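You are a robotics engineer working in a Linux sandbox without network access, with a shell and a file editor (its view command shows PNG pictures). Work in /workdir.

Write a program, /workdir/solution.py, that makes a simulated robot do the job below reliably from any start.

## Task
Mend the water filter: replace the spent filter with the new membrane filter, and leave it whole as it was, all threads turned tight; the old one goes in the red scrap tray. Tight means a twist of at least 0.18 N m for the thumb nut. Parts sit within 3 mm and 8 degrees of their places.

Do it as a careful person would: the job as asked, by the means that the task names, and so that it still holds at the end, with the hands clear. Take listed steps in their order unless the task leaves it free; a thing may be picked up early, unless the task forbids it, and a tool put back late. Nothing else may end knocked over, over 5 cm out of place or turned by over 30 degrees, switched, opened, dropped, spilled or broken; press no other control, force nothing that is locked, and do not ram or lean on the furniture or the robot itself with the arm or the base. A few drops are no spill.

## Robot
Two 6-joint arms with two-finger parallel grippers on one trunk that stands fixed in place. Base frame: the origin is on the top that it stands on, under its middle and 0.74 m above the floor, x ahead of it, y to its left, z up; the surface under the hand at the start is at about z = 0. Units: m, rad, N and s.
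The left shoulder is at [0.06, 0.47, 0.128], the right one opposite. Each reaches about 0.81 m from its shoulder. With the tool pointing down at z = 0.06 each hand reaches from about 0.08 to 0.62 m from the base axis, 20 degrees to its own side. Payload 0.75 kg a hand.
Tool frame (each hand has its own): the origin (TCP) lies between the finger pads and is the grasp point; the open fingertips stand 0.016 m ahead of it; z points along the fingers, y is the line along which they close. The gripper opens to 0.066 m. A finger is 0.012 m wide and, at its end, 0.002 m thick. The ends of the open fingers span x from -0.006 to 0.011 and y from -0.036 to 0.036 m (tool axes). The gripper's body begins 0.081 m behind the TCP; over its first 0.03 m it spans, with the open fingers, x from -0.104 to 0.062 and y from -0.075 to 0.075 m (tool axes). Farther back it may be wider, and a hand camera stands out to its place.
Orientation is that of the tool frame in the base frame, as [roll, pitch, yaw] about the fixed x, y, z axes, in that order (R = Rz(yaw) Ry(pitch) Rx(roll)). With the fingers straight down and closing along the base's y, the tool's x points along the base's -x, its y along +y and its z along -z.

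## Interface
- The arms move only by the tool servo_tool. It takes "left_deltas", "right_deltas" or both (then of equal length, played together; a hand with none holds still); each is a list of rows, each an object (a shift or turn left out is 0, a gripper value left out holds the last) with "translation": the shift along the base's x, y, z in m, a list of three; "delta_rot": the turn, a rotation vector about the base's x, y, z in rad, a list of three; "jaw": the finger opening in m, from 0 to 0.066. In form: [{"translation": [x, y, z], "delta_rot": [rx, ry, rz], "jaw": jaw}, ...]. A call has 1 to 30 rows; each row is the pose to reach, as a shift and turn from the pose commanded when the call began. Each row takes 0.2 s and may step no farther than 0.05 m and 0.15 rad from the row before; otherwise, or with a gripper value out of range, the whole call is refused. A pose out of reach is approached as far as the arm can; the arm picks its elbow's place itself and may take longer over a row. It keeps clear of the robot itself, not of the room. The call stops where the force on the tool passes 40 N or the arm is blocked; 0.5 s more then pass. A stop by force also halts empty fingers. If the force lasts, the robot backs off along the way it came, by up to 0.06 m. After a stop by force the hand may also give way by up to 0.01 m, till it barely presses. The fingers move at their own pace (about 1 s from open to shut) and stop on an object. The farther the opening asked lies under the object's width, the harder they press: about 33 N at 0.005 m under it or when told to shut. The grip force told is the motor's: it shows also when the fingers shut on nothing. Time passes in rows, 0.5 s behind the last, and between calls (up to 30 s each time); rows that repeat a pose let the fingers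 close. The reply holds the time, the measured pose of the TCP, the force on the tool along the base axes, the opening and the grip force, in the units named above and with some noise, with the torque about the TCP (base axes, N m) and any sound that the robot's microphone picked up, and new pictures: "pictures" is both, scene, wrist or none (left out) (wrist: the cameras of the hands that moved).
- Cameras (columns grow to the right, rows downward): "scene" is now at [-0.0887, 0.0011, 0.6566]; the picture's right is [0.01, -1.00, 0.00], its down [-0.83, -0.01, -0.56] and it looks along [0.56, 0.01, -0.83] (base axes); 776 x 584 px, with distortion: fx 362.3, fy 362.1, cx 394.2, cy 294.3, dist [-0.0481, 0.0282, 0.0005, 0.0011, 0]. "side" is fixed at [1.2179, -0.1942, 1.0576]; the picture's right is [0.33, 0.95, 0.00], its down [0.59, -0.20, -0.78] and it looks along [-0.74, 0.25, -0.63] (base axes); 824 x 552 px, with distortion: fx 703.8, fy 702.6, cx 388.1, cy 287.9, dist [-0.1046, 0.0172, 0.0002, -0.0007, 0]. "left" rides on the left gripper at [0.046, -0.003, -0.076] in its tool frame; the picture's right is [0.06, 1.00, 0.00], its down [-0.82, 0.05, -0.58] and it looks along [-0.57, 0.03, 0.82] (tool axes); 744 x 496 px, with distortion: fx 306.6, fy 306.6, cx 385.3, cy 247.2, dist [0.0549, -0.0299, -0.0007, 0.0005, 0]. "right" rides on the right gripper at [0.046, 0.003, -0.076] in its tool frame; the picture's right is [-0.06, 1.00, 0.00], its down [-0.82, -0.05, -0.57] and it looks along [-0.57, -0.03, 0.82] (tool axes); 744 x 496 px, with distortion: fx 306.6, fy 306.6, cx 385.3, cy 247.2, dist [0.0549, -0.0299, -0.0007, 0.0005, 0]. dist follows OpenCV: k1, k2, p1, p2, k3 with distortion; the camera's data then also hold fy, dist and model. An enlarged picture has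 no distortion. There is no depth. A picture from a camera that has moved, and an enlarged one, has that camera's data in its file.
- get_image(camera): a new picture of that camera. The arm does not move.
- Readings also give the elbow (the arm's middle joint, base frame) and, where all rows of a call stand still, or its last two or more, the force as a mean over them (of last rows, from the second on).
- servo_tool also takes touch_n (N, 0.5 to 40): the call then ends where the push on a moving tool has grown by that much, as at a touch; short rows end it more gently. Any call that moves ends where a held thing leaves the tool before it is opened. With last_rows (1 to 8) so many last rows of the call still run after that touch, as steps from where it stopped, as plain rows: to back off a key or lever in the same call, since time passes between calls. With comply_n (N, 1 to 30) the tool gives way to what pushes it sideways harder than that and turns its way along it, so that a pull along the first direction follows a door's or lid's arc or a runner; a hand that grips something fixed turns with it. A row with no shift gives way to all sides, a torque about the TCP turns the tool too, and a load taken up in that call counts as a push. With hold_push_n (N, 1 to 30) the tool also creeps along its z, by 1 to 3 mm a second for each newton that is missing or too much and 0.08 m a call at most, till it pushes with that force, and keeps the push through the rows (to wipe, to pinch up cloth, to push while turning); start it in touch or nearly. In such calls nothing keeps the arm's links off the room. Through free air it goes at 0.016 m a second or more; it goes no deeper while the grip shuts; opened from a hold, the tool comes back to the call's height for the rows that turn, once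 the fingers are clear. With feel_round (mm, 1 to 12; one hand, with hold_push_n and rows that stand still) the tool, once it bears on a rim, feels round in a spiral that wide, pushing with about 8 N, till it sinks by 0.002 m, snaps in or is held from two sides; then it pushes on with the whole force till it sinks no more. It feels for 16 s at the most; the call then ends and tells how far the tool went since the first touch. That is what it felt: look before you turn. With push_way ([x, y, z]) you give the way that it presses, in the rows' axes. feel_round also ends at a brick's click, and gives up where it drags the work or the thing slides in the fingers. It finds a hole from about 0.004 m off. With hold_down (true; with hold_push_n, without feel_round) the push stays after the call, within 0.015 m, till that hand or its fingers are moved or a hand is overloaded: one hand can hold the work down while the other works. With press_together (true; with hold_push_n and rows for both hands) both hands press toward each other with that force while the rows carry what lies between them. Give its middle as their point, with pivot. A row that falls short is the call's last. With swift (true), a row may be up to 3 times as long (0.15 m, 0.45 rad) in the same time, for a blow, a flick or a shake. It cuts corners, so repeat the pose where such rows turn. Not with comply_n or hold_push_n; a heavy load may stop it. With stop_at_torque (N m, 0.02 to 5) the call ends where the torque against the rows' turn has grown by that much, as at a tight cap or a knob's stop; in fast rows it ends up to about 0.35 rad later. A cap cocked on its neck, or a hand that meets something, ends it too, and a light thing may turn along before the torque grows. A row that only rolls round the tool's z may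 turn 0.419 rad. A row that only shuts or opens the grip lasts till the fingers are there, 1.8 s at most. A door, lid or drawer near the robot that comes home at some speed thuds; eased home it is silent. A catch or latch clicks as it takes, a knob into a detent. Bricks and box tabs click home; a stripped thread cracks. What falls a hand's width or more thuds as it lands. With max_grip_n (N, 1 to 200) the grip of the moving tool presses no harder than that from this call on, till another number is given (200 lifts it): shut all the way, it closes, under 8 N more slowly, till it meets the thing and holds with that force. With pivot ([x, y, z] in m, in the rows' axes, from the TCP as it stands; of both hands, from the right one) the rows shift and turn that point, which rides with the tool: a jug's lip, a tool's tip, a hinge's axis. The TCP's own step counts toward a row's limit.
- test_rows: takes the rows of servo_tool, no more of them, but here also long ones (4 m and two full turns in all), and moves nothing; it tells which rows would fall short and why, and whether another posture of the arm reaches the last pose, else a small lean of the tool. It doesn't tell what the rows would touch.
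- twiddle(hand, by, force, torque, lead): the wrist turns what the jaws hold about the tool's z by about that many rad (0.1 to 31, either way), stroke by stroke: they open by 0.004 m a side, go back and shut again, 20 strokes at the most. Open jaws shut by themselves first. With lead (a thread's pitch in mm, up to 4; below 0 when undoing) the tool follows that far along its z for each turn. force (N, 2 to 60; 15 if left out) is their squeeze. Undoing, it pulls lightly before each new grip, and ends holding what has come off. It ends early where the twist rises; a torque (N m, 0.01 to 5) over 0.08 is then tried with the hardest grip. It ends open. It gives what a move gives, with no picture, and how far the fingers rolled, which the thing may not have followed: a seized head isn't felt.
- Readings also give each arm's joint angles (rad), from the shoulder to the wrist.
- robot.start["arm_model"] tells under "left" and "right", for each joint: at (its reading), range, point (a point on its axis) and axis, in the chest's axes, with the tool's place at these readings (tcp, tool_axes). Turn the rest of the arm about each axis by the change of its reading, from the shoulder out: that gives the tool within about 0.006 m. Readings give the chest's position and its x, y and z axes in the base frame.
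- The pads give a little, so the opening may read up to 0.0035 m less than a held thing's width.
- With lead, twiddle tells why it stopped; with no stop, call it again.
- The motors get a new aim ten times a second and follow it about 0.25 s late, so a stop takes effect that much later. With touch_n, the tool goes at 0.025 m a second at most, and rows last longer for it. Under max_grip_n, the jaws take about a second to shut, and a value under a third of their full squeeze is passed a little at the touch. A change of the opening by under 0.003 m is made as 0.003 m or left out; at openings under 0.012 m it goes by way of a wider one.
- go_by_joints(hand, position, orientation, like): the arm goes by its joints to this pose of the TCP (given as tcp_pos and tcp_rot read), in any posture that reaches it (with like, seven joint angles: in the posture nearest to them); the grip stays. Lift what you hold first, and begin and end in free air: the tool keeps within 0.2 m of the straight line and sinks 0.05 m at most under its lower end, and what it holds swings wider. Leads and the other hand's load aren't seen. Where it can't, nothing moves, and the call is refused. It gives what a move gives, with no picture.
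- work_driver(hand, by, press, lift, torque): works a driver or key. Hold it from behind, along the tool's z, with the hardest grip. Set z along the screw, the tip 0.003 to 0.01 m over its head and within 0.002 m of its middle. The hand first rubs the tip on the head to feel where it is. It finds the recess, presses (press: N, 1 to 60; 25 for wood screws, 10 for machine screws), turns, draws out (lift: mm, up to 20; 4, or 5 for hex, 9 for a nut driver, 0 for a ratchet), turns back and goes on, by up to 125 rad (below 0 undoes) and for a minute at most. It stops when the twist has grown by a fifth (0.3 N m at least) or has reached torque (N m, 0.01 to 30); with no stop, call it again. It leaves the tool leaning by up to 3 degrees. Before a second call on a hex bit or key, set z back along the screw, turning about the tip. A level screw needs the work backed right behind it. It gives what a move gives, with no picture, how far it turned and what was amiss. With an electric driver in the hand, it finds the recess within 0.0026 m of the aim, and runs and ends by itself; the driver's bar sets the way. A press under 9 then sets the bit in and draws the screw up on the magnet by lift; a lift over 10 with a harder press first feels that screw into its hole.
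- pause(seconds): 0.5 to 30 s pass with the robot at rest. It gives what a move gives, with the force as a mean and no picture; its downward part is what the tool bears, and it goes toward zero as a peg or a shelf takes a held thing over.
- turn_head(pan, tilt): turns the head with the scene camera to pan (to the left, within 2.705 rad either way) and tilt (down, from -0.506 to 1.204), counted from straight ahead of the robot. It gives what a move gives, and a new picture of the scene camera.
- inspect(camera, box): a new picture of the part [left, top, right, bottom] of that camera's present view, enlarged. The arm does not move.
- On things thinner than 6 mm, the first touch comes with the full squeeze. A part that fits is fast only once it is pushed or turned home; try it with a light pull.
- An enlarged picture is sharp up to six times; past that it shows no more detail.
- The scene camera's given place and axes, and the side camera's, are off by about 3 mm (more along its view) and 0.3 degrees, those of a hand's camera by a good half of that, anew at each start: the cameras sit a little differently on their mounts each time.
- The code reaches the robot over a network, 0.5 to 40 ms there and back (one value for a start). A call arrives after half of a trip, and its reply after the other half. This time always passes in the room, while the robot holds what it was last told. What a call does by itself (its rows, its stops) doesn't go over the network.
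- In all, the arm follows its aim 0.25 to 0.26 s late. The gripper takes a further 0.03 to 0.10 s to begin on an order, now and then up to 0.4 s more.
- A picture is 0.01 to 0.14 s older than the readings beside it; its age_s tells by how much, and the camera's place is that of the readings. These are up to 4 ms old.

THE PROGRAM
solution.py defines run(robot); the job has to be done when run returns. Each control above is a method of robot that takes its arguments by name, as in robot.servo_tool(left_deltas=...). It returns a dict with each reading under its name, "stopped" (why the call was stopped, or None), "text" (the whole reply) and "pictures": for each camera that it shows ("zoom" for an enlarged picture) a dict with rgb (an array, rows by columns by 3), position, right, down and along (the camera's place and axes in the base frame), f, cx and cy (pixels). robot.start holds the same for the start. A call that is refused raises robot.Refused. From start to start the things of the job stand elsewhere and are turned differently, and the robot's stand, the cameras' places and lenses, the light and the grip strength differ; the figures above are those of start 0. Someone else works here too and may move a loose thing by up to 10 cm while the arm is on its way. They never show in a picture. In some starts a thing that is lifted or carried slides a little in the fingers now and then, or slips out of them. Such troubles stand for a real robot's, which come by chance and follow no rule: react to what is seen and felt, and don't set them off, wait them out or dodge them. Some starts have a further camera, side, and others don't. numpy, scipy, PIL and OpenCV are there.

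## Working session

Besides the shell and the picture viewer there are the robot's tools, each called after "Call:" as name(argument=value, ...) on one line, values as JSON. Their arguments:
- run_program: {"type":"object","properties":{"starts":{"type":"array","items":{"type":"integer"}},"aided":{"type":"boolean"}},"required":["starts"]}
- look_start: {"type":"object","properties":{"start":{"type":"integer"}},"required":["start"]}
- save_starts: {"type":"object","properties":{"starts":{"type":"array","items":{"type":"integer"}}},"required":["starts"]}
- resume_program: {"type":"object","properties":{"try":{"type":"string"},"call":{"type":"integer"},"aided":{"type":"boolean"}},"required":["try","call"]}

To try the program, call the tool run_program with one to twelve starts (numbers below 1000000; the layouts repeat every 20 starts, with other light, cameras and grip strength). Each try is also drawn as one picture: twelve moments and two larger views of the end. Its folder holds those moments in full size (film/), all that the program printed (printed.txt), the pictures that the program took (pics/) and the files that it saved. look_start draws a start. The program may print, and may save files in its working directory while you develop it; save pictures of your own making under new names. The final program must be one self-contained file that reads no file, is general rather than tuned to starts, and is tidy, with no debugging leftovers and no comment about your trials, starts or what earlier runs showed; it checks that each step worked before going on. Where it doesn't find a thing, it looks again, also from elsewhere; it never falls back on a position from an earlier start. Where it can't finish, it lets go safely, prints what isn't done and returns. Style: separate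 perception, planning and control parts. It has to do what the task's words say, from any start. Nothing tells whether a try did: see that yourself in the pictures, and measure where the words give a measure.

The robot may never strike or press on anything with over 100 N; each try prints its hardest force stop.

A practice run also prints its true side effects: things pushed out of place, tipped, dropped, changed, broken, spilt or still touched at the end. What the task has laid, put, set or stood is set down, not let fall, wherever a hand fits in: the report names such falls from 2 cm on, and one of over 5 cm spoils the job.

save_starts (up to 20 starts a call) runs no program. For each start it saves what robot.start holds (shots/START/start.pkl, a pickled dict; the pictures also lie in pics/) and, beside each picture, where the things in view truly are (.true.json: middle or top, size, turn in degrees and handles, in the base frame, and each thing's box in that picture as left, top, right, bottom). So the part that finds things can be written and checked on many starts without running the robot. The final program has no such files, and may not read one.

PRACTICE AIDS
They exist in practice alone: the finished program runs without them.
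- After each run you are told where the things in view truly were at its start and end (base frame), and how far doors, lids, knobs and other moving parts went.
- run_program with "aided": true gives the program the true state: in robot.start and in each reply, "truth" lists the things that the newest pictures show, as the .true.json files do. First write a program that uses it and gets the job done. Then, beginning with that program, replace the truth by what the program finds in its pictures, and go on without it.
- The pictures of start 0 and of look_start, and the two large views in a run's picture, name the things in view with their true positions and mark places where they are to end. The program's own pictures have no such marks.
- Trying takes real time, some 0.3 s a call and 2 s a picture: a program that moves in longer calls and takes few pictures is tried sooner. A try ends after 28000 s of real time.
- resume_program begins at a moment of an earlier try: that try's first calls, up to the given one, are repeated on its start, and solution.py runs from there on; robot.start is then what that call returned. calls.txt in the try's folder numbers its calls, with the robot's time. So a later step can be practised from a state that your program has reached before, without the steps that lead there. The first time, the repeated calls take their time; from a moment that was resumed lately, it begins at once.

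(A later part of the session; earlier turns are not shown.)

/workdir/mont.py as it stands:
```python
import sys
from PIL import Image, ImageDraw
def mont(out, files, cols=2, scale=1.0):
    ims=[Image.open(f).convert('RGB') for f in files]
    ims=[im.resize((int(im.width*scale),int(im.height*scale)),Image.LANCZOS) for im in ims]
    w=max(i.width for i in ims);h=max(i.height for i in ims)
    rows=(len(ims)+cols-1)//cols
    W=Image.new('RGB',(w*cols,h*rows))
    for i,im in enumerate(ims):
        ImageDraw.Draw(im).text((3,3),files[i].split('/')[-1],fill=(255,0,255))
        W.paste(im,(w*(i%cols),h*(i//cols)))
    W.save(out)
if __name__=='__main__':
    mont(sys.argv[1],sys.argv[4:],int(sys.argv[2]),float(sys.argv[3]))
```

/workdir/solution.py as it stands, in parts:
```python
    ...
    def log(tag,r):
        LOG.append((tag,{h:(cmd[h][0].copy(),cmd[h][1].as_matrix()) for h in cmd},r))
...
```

```bash
cd /workdir; python3 -c "
import pickle,numpy as np
from scipy.spatial.transform import Rotation as Rot
np.set_printoptions(precision=1,suppress=True,linewidth=200)
L=pickle.load(open('runs/003_start0/log.pkl','rb'))
p0=None
for i,(tag,c,r) in enumerate(L):
    if i<2 or tag.startswith('pic'): continue
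    if tag in('step1','step2','rot1','rot2') and i%2: continue
    if p0 is None: p0=c['right'][0];R0=Rot.from_matrix(c['right'][1])
    R=Rot.from_euler('xyz',r['right_tcp_rot'])
    a=lambda v:' '.join('%5.1f'%x for x in v)
    if tag.startswith('rot'): print(tag,a((Rot.from_matrix(c['right'][1])*R0.inv()).as_rotvec()*1e3),'|',a((R*R0.inv()).as_rotvec()*1e3),'|',a((r['right_tcp_pos']-p0)*1e3))
    else: print(tag,a((c['right'][0]-p0)*1e3),'|',a((r['right_tcp_pos']-p0)*1e3),'|',a(r['right_force']))
"
```

```text
go   0.0   0.0   0.0 |   0.6   1.7  -5.9 |  10.7  13.7   6.2
pause   0.0   0.0   0.0 |   0.5   1.3  -6.4 |  10.6  12.6   7.8
pause   0.0   0.0   0.0 |   0.3   1.1  -6.6 |   8.6  11.3   6.0
pause   0.0   0.0   0.0 |   0.2   1.0  -6.5 |   8.3  11.2   4.6
pause   0.0   0.0   0.0 |  -0.1   0.5  -5.9 |   6.7   7.5   2.4
step0   1.5   0.0   0.0 |   0.5  -0.2  -6.1 |   0.2   1.1  -3.2
step0   3.0   0.0   0.0 |   2.2  -1.4  -5.8 |  -3.3  -3.1  -7.1
step0   4.5   0.0   0.0 |   2.8  -1.8  -5.7 |  -4.1  -4.3  -6.5
step0   6.0   0.0   0.0 |   4.5  -1.6  -2.6 |  -5.9  -7.4  -8.4
step0   7.5   0.0   0.0 |   5.4  -1.9  -2.0 |  -6.4  -7.2  -8.2
step0   9.0   0.0   0.0 |   6.4  -1.7   0.6 |  -9.0  -9.3  -8.7
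step0  10.5   0.0   0.0 |   7.9  -2.2   1.9 |  -9.7 -10.1  -9.0
step0  12.0   0.0   0.0 |   8.5  -2.7   2.5 | -10.5 -11.0  -9.1
step0  10.5   0.0   0.0 |   8.7  -2.5   2.9 |  -5.9  -7.3  -5.4
step0   9.0   0.0   0.0 |   8.7  -2.5   2.9 |  -0.5   0.0   0.8
step0   7.5   0.0   0.0 |   8.2  -2.1   2.9 |   6.2   6.6   5.8
step0   6.0   0.0   0.0 |   6.9  -1.5   2.5 |   6.8   5.5   6.8
step0   4.5   0.0   0.0 |   5.5  -1.7   0.1 |   6.9   8.4   7.3
step0   3.0   0.0   0.0 |   3.9  -0.7  -0.4 |   9.0   8.2   6.9
step0   1.5   0.0   0.0 |   3.0  -0.3  -2.5 |   9.3   9.8   7.1
step0   0.0   0.0   0.0 |   2.0   0.3  -2.3 |   8.4   9.1   4.9
step0  -1.5   0.0   0.0 |   0.3   0.3  -4.1 |  11.4  11.6   6.7
step0  -3.0   0.0   0.0 |  -0.5   0.3  -6.1 |  12.0  13.0   7.7
step0  -4.5   0.0   0.0 |  -2.7   0.5  -6.3 |  12.5  13.5   7.1
step0  -6.0   0.0   0.0 |  -4.7   0.8  -5.8 |  11.0  13.0   7.4
step0  -7.5   0.0   0.0 |  -5.4   1.1  -5.6 |  11.1  12.2   5.6
step0  -9.0   0.0   0.0 |  -7.4   0.5  -5.6 |  11.0  13.0   7.6
step0 -10.5   0.0   0.0 |  -8.2   0.8  -5.5 |  10.8  11.5   6.5
step0 -12.0   0.0   0.0 |  -9.9   0.8  -6.1 |  11.1  12.6   6.9
step0 -10.5   0.0   0.0 | -10.0   0.7  -6.1 |   9.0  10.6   5.0
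step0  -9.0   0.0   0.0 |  -9.7   0.4  -6.0 |   0.8   1.7  -3.1
step0  -7.5   0.0   0.0 |  -8.4  -0.6  -5.7 |   0.8   1.2  -4.3
step0  -6.0   0.0   0.0 |  -7.7  -1.5  -5.4 |  -3.9  -3.8  -7.7
step0  -4.5   0.0   0.0 |  -6.4  -1.7  -4.4 |  -4.6  -5.2  -8.1
step0  -3.0   0.0   0.0 |  -5.0  -1.3  -1.9 |  -5.8  -5.8  -7.9
step0  -1.5   0.0   0.0 |  -3.9  -1.5  -0.2 |  -7.7  -7.7  -8.0
step0   0.0   0.0   0.0 |  -2.8  -2.4  -0.1 |  -7.3  -6.6  -6.7
step1   0.0   3.0   0.0 |  -1.8  -1.4   3.2 |  -7.6 -10.0  -7.5
step1   0.0   6.0   0.0 |  -1.1   1.8   3.6 |  -8.8 -12.5  -9.0
step1   0.0   9.0   0.0 |  -1.7   5.4   3.8 |  -8.3 -12.3  -8.9
step1   0.0  12.0   0.0 |  -2.3   8.1   3.6 |  -9.5 -12.7  -7.7
step1   0.0   9.0   0.0 |  -2.2   8.2   3.6 |  -1.1   0.2   0.2
step1   0.0   6.0   0.0 |  -1.0   6.9   3.0 |   4.7   7.0   7.5
step1   0.0   3.0   0.0 |  -0.3   4.3  -0.7 |   7.5   9.9   7.0
step1   0.0   0.0   0.0 |   0.5   1.6  -5.4 |   9.3  13.9   8.0
step1   0.0  -3.0   0.0 |   0.2  -1.2  -5.6 |  11.3  13.8   6.9
step1   0.0  -6.0   0.0 |   0.6  -4.6  -5.6 |  10.3  13.8   7.2
step1   0.0  -9.0   0.0 |   1.0  -7.6  -5.3 |  11.0  13.0   7.0
step1   0.0 -12.0   0.0 |   0.5 -10.7  -5.7 |  10.7  14.5   6.9
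step1   0.0  -9.0   0.0 |   0.0 -10.4  -5.6 |  -0.1  -1.1  -5.5
step1   0.0  -6.0   0.0 |  -0.5  -9.0  -4.0 |  -4.5  -5.2  -8.0
step1   0.0  -3.0   0.0 |  -1.8  -6.2  -1.5 |  -6.1  -8.3  -8.2
step1   0.0   0.0   0.0 |  -1.6  -4.4   2.4 |  -8.3 -10.9  -8.9
step2   0.0   0.0   3.0 |  -2.1  -3.9   5.8 |  -8.8 -13.1  -9.1
step2   0.0   0.0   6.0 |  -1.8  -3.1   8.2 |  -9.3 -10.9  -8.9
step2   0.0   0.0   9.0 |  -2.0  -3.5  11.4 |  -9.5 -11.4 -11.0
step2   0.0   0.0  12.0 |  -2.2  -3.6  15.2 | -10.1 -11.7  -8.6
step2   0.0   0.0   9.0 |  -1.7  -2.8  15.3 |   0.0   0.3   3.8
step2   0.0   0.0   6.0 |  -1.1  -2.0  13.1 |   2.8   2.8   6.9
step2   0.0   0.0   3.0 |  -0.9  -1.8   9.2 |   3.1   3.6   6.8
step2   0.0   0.0   0.0 |  -1.1  -1.9   4.0 |   4.4   4.4   6.1
step2   0.0   0.0  -3.0 |  -0.8  -1.8   1.4 |   2.5   3.8   4.8
step2   0.0   0.0  -6.0 |  -0.5  -1.6  -2.5 |   4.3   5.6   6.8
step2   0.0   0.0  -9.0 |  -0.8  -1.5  -5.6 |   5.9   5.7   7.1
step2   0.0   0.0 -12.0 |  -1.0  -1.3  -9.3 |   5.1   5.8   6.3
step2   0.0   0.0  -9.0 |  -1.4  -1.7  -9.4 |  -2.2  -2.7  -3.6
step2   0.0   0.0  -6.0 |  -2.1  -2.5  -7.4 |  -6.6  -7.9  -8.3
step2   0.0   0.0  -3.0 |  -2.1  -2.7  -4.3 |  -6.5  -6.6  -8.1
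step2   0.0   0.0   0.0 |  -2.0  -2.5  -1.1 |  -6.6  -8.4  -8.7
rot0  10.0   0.0   0.0 |   1.6   5.0  -1.6 |  -2.2  -2.2  -0.9
rot0  20.0   0.0   0.0 |  15.6   4.0  -3.6 |  -0.9  -0.5  -0.6
rot0  30.0  -0.0   0.0 |  24.6   4.9  -4.7 |   0.0   0.5  -2.7
rot0  40.0  -0.0   0.0 |  33.6   7.0   1.5 |   0.8   0.9  -3.3
rot0  50.0   0.0   0.0 |  36.6  14.0   0.2 |   0.8   0.7  -5.4
rot0  40.0   0.0   0.0 |  35.6  14.0  -0.7 |   0.8   0.5  -5.6
rot0  30.0   0.0   0.0 |  26.6  12.0  -0.6 |   0.9  -1.2  -5.6
rot0  20.0   0.0   0.0 |  15.6  11.0   1.5 |  -0.2  -2.4  -4.4
rot0  10.0   0.0   0.0 |  12.6  12.0   1.5 |  -0.7  -2.9  -3.6
rot0  -0.0   0.0   0.0 |   3.6   4.0   1.6 |  -1.1  -3.4  -1.6
rot0 -10.0   0.0   0.0 |   0.6   4.0   3.6 |  -1.9  -3.8   2.1
rot0 -20.0   0.0   0.0 | -11.6   2.0   3.6 |  -1.7  -3.8   2.7
rot0 -30.0   0.0   0.0 | -20.6   1.9   5.6 |  -1.4  -3.3   3.7
rot0 -40.0   0.0   0.0 | -31.6   2.9   6.6 |  -1.9  -3.7   3.3
rot0 -50.0   0.0   0.0 | -41.6   5.0  -0.3 |  -1.5  -4.1   2.9
rot0 -40.0   0.0   0.0 | -34.6   1.9   3.6 |  -2.0  -2.1   2.6
rot0 -30.0   0.0   0.0 | -31.6   4.0   1.7 |  -1.3  -2.0   2.5
rot0 -20.0   0.0   0.0 | -24.6  -0.0   1.6 |  -0.4  -0.3   0.4
rot0 -10.0   0.0   0.0 | -17.6   3.0   0.4 |   0.2   0.0  -0.6
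rot0  -0.0   0.0   0.0 | -11.6   7.0  -0.6 |   0.5   0.7  -4.3
rot1  -0.0  20.0   0.0 |  -3.5  30.0  -5.5 |  -0.3  -0.7  -4.2
rot1  -0.0  40.0   0.0 |   0.6  40.0  -0.4 |  -1.3  -1.8  -0.8
rot1  -0.0  40.0   0.0 |   3.6  51.0  -1.7 |  -1.9  -2.8   2.6
rot1  -0.0  20.0   0.0 |  -1.6  26.0  -1.6 |   0.4  -1.4  -0.5
rot1  -0.0  -0.0   0.0 |  -3.6  16.0   0.6 |   1.1   0.0  -3.1
rot1  -0.0 -20.0  -0.0 | -15.6  -4.0   1.6 |   1.3   0.3  -6.5
rot1  -0.0 -40.0  -0.0 | -10.5 -23.0   4.5 |   1.5   0.6  -6.4
rot1  -0.0 -40.0  -0.0 | -13.5 -30.0   3.4 |   1.5  -0.1  -5.8
rot1  -0.0 -20.0  -0.0 | -12.6 -12.0   1.5 |  -1.2  -0.9  -5.4
rot1  -0.0  -0.0   0.0 |  -3.6   0.0  -1.6 |  -1.6  -1.6  -1.3
rot2  -0.0  -0.0  20.0 |  -3.6   3.0  13.6 |  -1.8  -2.1   0.9
rot2  -0.0  -0.0  40.0 |   1.5   5.0  38.6 |  -1.8  -2.0   1.9
rot2  -0.0  -0.0  40.0 |   3.5   3.1  43.6 |  -1.2  -1.3   1.7
rot2  -0.0  -0.0  20.0 |   8.6   2.1  27.6 |  -0.7  -0.7   1.8
rot2  -0.0  -0.0  -0.0 |   5.6   4.0   8.6 |  -0.8  -1.2   1.6
rot2  -0.0  -0.0 -20.0 |   5.6   4.0  -8.6 |  -0.9  -1.4   1.4
rot2  -0.0  -0.0 -40.0 |   5.6   2.9 -31.6 |  -0.9  -1.5   1.5
rot2  -0.0  -0.0 -40.0 |   3.6   0.9 -43.6 |   0.0  -1.8   1.4
rot2  -0.0  -0.0 -20.0 |   5.6   1.9 -22.6 |  -0.5  -1.6   1.6
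rot2  -0.0  -0.0   0.0 |   3.6   2.0  -8.6 |  -0.5  -1.6   1.6
```

```bash
cd /workdir; mkdir -p src; cat > kin0.py <<'EOF'
import numpy as np
from scipy.spatial.transform import Rotation as Rot
IDX=[0,1,3,4,5,6]
class Kin:
    def __init__(s,m,chest):
        s.q0=np.array(m['at'])[IDX]; s.lim=np.array(m['range'])[IDX]
        s.pt=np.array(m['point'])[IDX]+chest; s.ax=np.array(m['axis'])[IDX]; s.ax/=np.linalg.norm(s.ax,axis=1)[:,None]
        s.T0=np.eye(4); s.T0[:3,:3]=Rot.from_matrix(np.array(m['tool_axes']).T).as_matrix(); s.T0[:3,3]=np.array(m['tcp'])+chest
    def fk(s,q,jac=False):
        M=np.eye(4); P=[];A=[]
        for i in range(6):
            P.append(M[:3,:3]@s.pt[i]+M[:3,3]);A.append(M[:3,:3]@s.ax[i])
            R=Rot.from_rotvec(s.ax[i]*(q[i]-s.q0[i])).as_matrix()
            E=np.eye(4);E[:3,:3]=R;E[:3,3]=s.pt[i]-R@s.pt[i];M=M@E
        T=M@s.T0
        if not jac: return T
        P=np.array(P);A=np.array(A)
        return T,np.vstack([np.cross(A,T[:3,3]-P).T,A.T])
    def ik(s,T,q):
        q=np.array(q,float)
        for _ in range(30):
            F,J=s.fk(q,True)
            e=np.r_[T[:3,3]-F[:3,3],Rot.from_matrix(T[:3,:3]@F[:3,:3].T).as_rotvec()]
            q+=np.linalg.solve(J.T@J+1e-7*np.eye(6),J.T@e)
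            if np.linalg.norm(e)<1e-7:break
        return q
def TT(p,R):
    T=np.eye(4);T[:3,:3]=R;T[:3,3]=p;return T
EOF
python3 -c "
import pickle,numpy as np
from kin0 import *
L=pickle.load(open('runs/003_start0/log.pkl','rb'))
st=L[0][2]
h='right'
K=Kin(st['arm_model'][h],np.array(st['chest position']))
a=lambda v:' '.join('%5.1f'%x for x in v)
qp=None
for i,(tag,c,r) in enumerate(L):
    if i<2 or tag=='pic_left': continue
    qr=np.array(r[h+'_joint angles'])[IDX]
    Tr=TT(r[h+'_tcp_pos'],Rot.from_euler('xyz',r[h+'_tcp_rot']).as_matrix())
    qi=K.ik(Tr,qr); qc=K.ik(TT(*c[h]),qr)
    if qp is None: qp=qr
    T,J=K.fk(qr,True)
    tau=J.T@np.r_[r[h+'_force'],r[h+'_torque']]
    if i<42 or tag.startswith('pic'): print(tag,'dq',a((qr-qp)*1e3),'| c-r',a((qc-qr)*1e3),'| tau',' '.join('%5.2f'%x for x in tau), '|',a((qi-qr)*1e3) if tag.startswith('pic') else '')
    qp=qr
"
```

```text
go dq   0.0   0.0   0.0   0.0   0.0   0.0 | c-r  -0.8 -15.2   1.4  -2.4  -1.9  -5.6 | tau  0.10 -0.27 -4.49  0.02 -3.20  0.08 | 
pause dq  -1.0  -2.0   4.0   0.0  -1.0   0.0 | c-r   0.2 -13.2  -2.6  -2.4  -0.9  -5.6 | tau -0.07 -1.01 -4.79 -0.10 -2.99  0.00 | 
pause dq   0.0   0.0   2.0   0.0  -2.0   0.0 | c-r   0.2 -13.2  -4.6  -2.4   1.1  -5.6 | tau  0.18 -0.55 -3.89  0.04 -2.54  0.05 | 
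pause dq   0.0  -1.0   0.0   0.0   0.0   0.0 | c-r   0.2 -12.2  -4.6  -2.4   1.1  -5.6 | tau  0.27 -0.03 -3.46  0.11 -2.53  0.02 | 
pause dq   0.0  -2.0   3.0   2.0   0.0   0.0 | c-r   0.2 -10.2  -7.6  -4.4   1.1  -5.6 | tau -0.22  0.35 -2.23 -0.18 -1.83  0.05 | 
step0 dq  -2.0   0.0   0.0   0.0   0.0  -2.0 | c-r  -0.6  -6.7 -12.5  -4.4   2.4  -6.4 | tau  0.23  1.32  0.67  0.09 -0.31 -0.01 | 
step0 dq  -5.0  -2.0   0.0   0.0   0.0  -5.0 | c-r   1.6  -1.2 -17.4  -4.4   3.8  -4.2 | tau  0.17  2.17  2.65  0.04  0.67  0.05 | 
step0 dq  -2.0   0.0  -2.0   0.0   0.0  -2.0 | c-r   0.8   2.4 -20.3  -4.4   5.1  -5.0 | tau  0.11  1.86  2.81 -0.04  1.07  0.05 | 
step0 dq  -4.0   0.0 -10.0   0.0   2.0  -3.0 | c-r   2.0   6.0 -15.3  -4.4   4.5  -4.8 | tau -0.15  1.99  3.73 -0.10  1.56  0.04 | 
step0 dq  -1.0   0.0   0.0   0.0   0.0  -2.0 | c-r   0.2   9.6 -20.3  -4.4   5.9  -5.5 | tau  0.05  1.94  3.75 -0.02  1.65  0.05 | 
step0 dq  -2.0   0.0  -9.0   0.0   1.0  -2.0 | c-r  -0.5  13.3 -16.3  -4.4   6.3  -6.3 | tau  0.30  1.70  4.39  0.08  2.29  0.04 | 
step0 dq  -4.0   0.0  -5.0   0.0   2.0  -5.0 | c-r   0.7  16.9 -16.4  -4.4   5.8  -4.0 | tau  0.29  1.66  4.62  0.06  2.50  0.04 | 
step0 dq  -1.0   0.0  -2.0   0.0   2.0  -2.0 | c-r  -1.0  20.6 -19.6  -4.4   5.2  -4.8 | tau  0.30  1.56  4.85  0.07  2.76  0.03 | 
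step0 dq   0.0   2.0  -3.0   0.0   0.0   0.0 | c-r   1.7  14.9 -11.4  -4.4   3.8  -2.0 | tau -0.11  0.84  2.89 -0.13  1.67 -0.01 | 
step0 dq   0.0   0.0   0.0   0.0   0.0   0.0 | c-r   4.5  11.3  -6.3  -4.4   2.3   0.7 | tau  0.15 -0.46 -0.28  0.05 -0.03  0.01 | 
step0 dq   1.0   0.0   1.0   0.0   0.0   0.0 | c-r   6.2   7.6  -2.3  -4.4   0.9   3.5 | tau -0.14 -1.20 -3.11 -0.12 -1.75 -0.03 | 
step0 dq   4.0   0.0   2.0   0.0   0.0   4.0 | c-r   5.0   4.0   0.7  -4.4  -0.5   2.2 | tau -0.62 -1.55 -3.22 -0.35 -1.54 -0.05 | 
step0 dq   2.0   0.0   7.0   0.0   0.0   1.0 | c-r   5.8   0.4  -1.3  -4.4  -1.9   4.0 | tau  0.09 -1.39 -3.65 -0.01 -1.88 -0.02 | 
step0 dq   3.0   0.0   2.0   0.0   0.0   6.0 | c-r   5.6  -3.2   1.6  -4.4  -3.2   0.8 | tau -0.67 -1.08 -3.72 -0.36 -2.12  0.01 | 
step0 dq   4.0   0.0   7.0   0.0  -4.0   3.0 | c-r   4.4  -6.7  -0.5  -4.4  -0.6   0.6 | tau -0.30 -1.03 -4.05 -0.20 -2.41 -0.05 | 
step0 dq   1.0   0.0   0.0   0.0   0.0   2.0 | c-r   6.2 -10.2   4.4  -4.4  -1.9   1.4 | tau -0.17 -0.49 -3.45 -0.17 -2.42 -0.09 | 
step0 dq   4.0  -2.0   5.0   0.0   0.0   3.0 | c-r   5.1 -11.7   4.2  -4.4  -3.2   1.3 | tau -0.54 -0.60 -4.45 -0.28 -3.01 -0.03 | 
step0 dq   2.0   0.0   9.0   0.0  -3.0   2.0 | c-r   5.9 -15.2  -0.0  -4.4  -1.5   2.1 | tau -0.38 -0.83 -4.97 -0.17 -3.23 -0.03 | 
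step0 dq   5.0  -3.0   5.0   0.0  -2.0   4.0 | c-r   3.8 -15.7  -0.3  -4.4  -0.7   1.0 | tau -0.46 -0.52 -4.95 -0.23 -3.40 -0.02 | 
step0 dq   3.0  -5.0   4.0   0.0   0.0   3.0 | c-r   3.7 -14.2   0.4  -4.4  -2.0   0.9 | tau -0.12 -0.73 -4.77 -0.10 -3.09 -0.03 | 
step0 dq   2.0   0.0   1.0   0.0   0.0   2.0 | c-r   4.5 -17.6   4.0  -4.4  -3.2   1.8 | tau -0.35 -0.19 -4.26 -0.19 -3.10 -0.05 | 
step0 dq   4.0  -7.0   9.0   0.0  -3.0   3.0 | c-r   3.4 -14.0  -0.4  -4.4  -1.4   1.7 | tau -0.19 -0.82 -4.86 -0.09 -3.10  0.00 | 
step0 dq   1.0   0.0   2.0   0.0   0.0   2.0 | c-r   5.4 -17.4   2.2  -4.4  -2.6   2.6 | tau -0.48 -0.66 -4.44 -0.28 -2.97 -0.03 | 
step0 dq   4.0  -4.0   5.0   0.0  -2.0   4.0 | c-r   4.3 -16.8   1.8  -4.4  -1.8   1.5 | tau -0.37 -0.56 -4.62 -0.19 -3.05  0.01 | 
step0 dq   0.0  -2.0   0.0   0.0   0.0   0.0 | c-r   1.4 -11.4  -2.8  -4.4  -0.6  -1.4 | tau -0.17 -0.27 -3.71 -0.05 -2.63 -0.02 | 
step0 dq   0.0   0.0   0.0   0.0   0.0   0.0 | c-r  -1.6  -8.0  -7.4  -4.4   0.6  -4.3 | tau  0.12  1.39  0.53  0.05 -0.45  0.05 | 
step0 dq  -5.0   0.0   0.0   0.0   0.0  -2.0 | c-r   0.5  -4.6 -12.0  -4.4   1.8  -5.2 | tau  0.06  1.79  0.92 -0.00 -0.41 -0.01 | 
step0 dq  -4.0   0.0   0.0   0.0   0.0  -4.0 | c-r   1.7  -1.2 -16.6  -4.4   3.0  -4.1 | tau  0.23  2.36  3.09  0.11  0.95  0.03 | 
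step0 dq  -2.0   0.0  -3.0   0.0   0.0  -3.0 | c-r   0.8   2.3 -18.3  -4.4   4.3  -4.0 | tau  0.08  2.24  3.36 -0.00  1.16  0.04 | 
step0 dq  -1.0   0.0  -7.0   0.0   2.0  -2.0 | c-r  -1.1   5.8 -16.0  -4.4   3.5  -4.9 | tau  0.30  1.91  3.40  0.12  1.32  0.04 | 
step0 dq  -4.0   0.0  -7.0   0.0   1.0  -2.0 | c-r   0.1   9.3 -13.8  -4.4   3.8  -5.7 | tau  0.40  1.65  3.90  0.20  1.89  0.04 | 
step0 dq  -3.0   0.0   0.0   0.0   0.0  -3.0 | c-r   0.2  12.8 -18.6  -4.4   5.1  -5.6 | tau  0.49  1.30  3.37  0.24  1.71  0.09 | 
step1 dq   0.0   0.0  -4.0   0.0   0.0   0.0 | c-r   2.6  17.0 -20.5  -4.4   6.7  -3.2 | tau  0.55  1.78  4.32  0.24  2.14  0.02 | 
step1 dq   0.0   0.0  -7.0   0.0   4.0   0.0 | c-r   4.9  21.3 -19.4  -4.4   4.3  -0.9 | tau -0.21  1.29  4.08 -0.13  2.33  0.01 | 
step1 dq   1.0   2.0  -5.0   0.0   0.0   0.0 | c-r   6.2  23.6 -20.4  -4.4   6.0   1.4 | tau  0.06  1.54  4.60 -0.03  2.53 -0.05 | 
pic_right dq   5.0   0.0  47.0   0.0 -58.0   0.0 | c-r   4.9  14.2   5.1  -4.4  -7.0   0.1 | tau -0.40 -2.26 -2.50 -0.15 -0.45 -0.01 |  -0.9   0.2   1.0  -0.3  -1.8  -1.9
pic_right dq   9.0   1.0  12.0 -15.0  -7.0 785.0 | c-r  -4.2  12.9  -6.5  10.8  -0.8   0.4 | tau -0.64 -0.27 -0.01 -0.29  0.24 -0.03 |  -1.2   0.4  -1.3  -0.8   1.1  -1.2
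pic_right dq   3.0   6.0  -5.0  -9.0  16.0 789.0 | c-r  -7.1   6.5  -0.9  19.5 -17.5  -3.2 | tau  0.06  1.40  4.92  0.09  2.79 -0.06 |  -0.2  -1.6  -0.4  -2.0  -0.3  -1.1
pic_right dq -14.0   0.0   1.0  33.0 -12.0 -2362.0 | c-r   7.2   7.3  -3.1 -13.9  -3.7   3.0 | tau  0.22  0.06  0.96  0.15  0.49  0.03 |  -0.1   0.2  -0.6  -0.2   1.6   0.3
pic_right dq  -1.0   5.0 -12.0   2.0  24.0 -778.0 | c-r   8.5   2.1   9.2 -16.5 -28.0  -4.2 | tau -0.15  1.43  4.69 -0.03  2.60  0.03 |   0.5  -1.1   1.5  -1.4   0.3   1.2
pic_right dq 110.0 284.0 -443.0   0.0 159.0 105.0 | c-r  10.0   5.0   1.7 -16.5 -23.3   2.3 | tau  0.11  2.69  5.62 -0.01  3.81 -0.07 |   0.4   2.4  -1.9  -0.9   1.1  -0.4
pic_right dq -82.0 -200.0 387.0 213.0 -429.0 -101.0 | c-r   5.2 -35.7  24.0 -13.6 -38.3  -1.7 | tau -0.66 -0.51 -4.93  0.15 -3.60 -0.01 |  -1.2  -0.6   1.8   0.5  -0.6  -1.2
pic_right dq  92.0 183.0 -356.0 -231.0 389.0 1670.0 | c-r  -0.4  22.0 -29.3   2.7  16.4   3.9 | tau -0.17  2.42  5.61 -0.07  3.90  0.01 |  -1.4   1.4  -2.3   1.5   2.7  -0.9
pic_right dq   7.0  21.0 -35.0 -17.0  36.0 1567.0 | c-r  -7.4  -0.0   7.4  19.4 -21.4   7.6 | tau  0.41  1.30  3.34  0.19  2.60 -0.02 |  -0.6  -0.4   0.8  -0.9   0.3  -0.6
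pic_right dq -44.0 -126.0 299.0 241.0 -501.0 -43.0 | c-r -10.9 -28.2  13.8  36.6 -25.4 -25.2 | tau -0.32 -0.94 -5.23  0.35 -3.87 -0.01 |  -0.7   0.2   0.5   0.2   0.9   0.5
pic_right dq -76.0 -143.0 157.0 -213.0 320.0 -1631.0 | c-r   0.9 -16.8   0.1  -8.4  -2.0  -0.9 | tau  0.49 -0.53 -4.65  0.32 -3.22 -0.00 |   0.0  -1.4  -0.0  -0.6   0.1   0.1
pic_right dq 214.0 -194.0 237.0  -6.0 -51.0 210.0 | c-r   5.5 -10.7   4.7  -2.3  -4.8   7.6 | tau -0.08 -0.37 -4.42  0.01 -2.67 -0.07 |  -1.9   0.5  -0.4   0.9   2.5  -1.4
pic_right dq  91.0  82.0 231.0  -1.0 -344.0  91.0 | c-r  -2.4  29.1  -6.0  -1.3  -3.0  -0.5 | tau -0.16 -1.65 -1.80  0.00 -0.19  0.01 |  -1.1   0.4  -0.9  -1.2   1.6  -0.9
pic_right dq -84.0 -89.0 -206.0  -2.0 336.0 -84.0 | c-r  -1.5  -3.7 -20.3   0.7   3.2   0.6 | tau  0.19  2.54  1.95  0.12 -0.36  0.05 |  -0.7   1.2  -1.1  -0.0   0.5  -0.3
pic_right dq -502.0   7.0 -112.0   9.0  76.0 -501.0 | c-r   4.2  20.8 -13.2  -8.5   0.8   5.4 | tau  0.10  1.23  4.27 -0.03  2.10  0.03 |  -0.9   1.5  -0.4   0.2   1.3   0.4
```

```bash
cd /workdir; ls runs/003_start0/pics/*.png | head -40 | xargs -n1 basename | tr '\n' ' '; python3 mont.py v/a.png 2 1 $(ls runs/003_start0/pics/*_right.png | sed -n '2p;4p;6p;7p;9p;11p')
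```

```text
000_left.png 000_right.png 000_scene.png 000_side.png 186_right.png 187_right.png 188_right.png 190_right.png 191_right.png 192_right.png 194_right.png 195_right.png 196_right.png 198_right.png 199_right.png 200_right.png 201_right.png 203_right.png 204_right.png 205_left.png 206_left.png 207_left.png 209_left.png 210_left.png 211_left.png 212_left.png 214_left.png 215_left.png 216_left.png 217_left.png 219_left.png 220_left.png 221_left.png 222_left.png 
```

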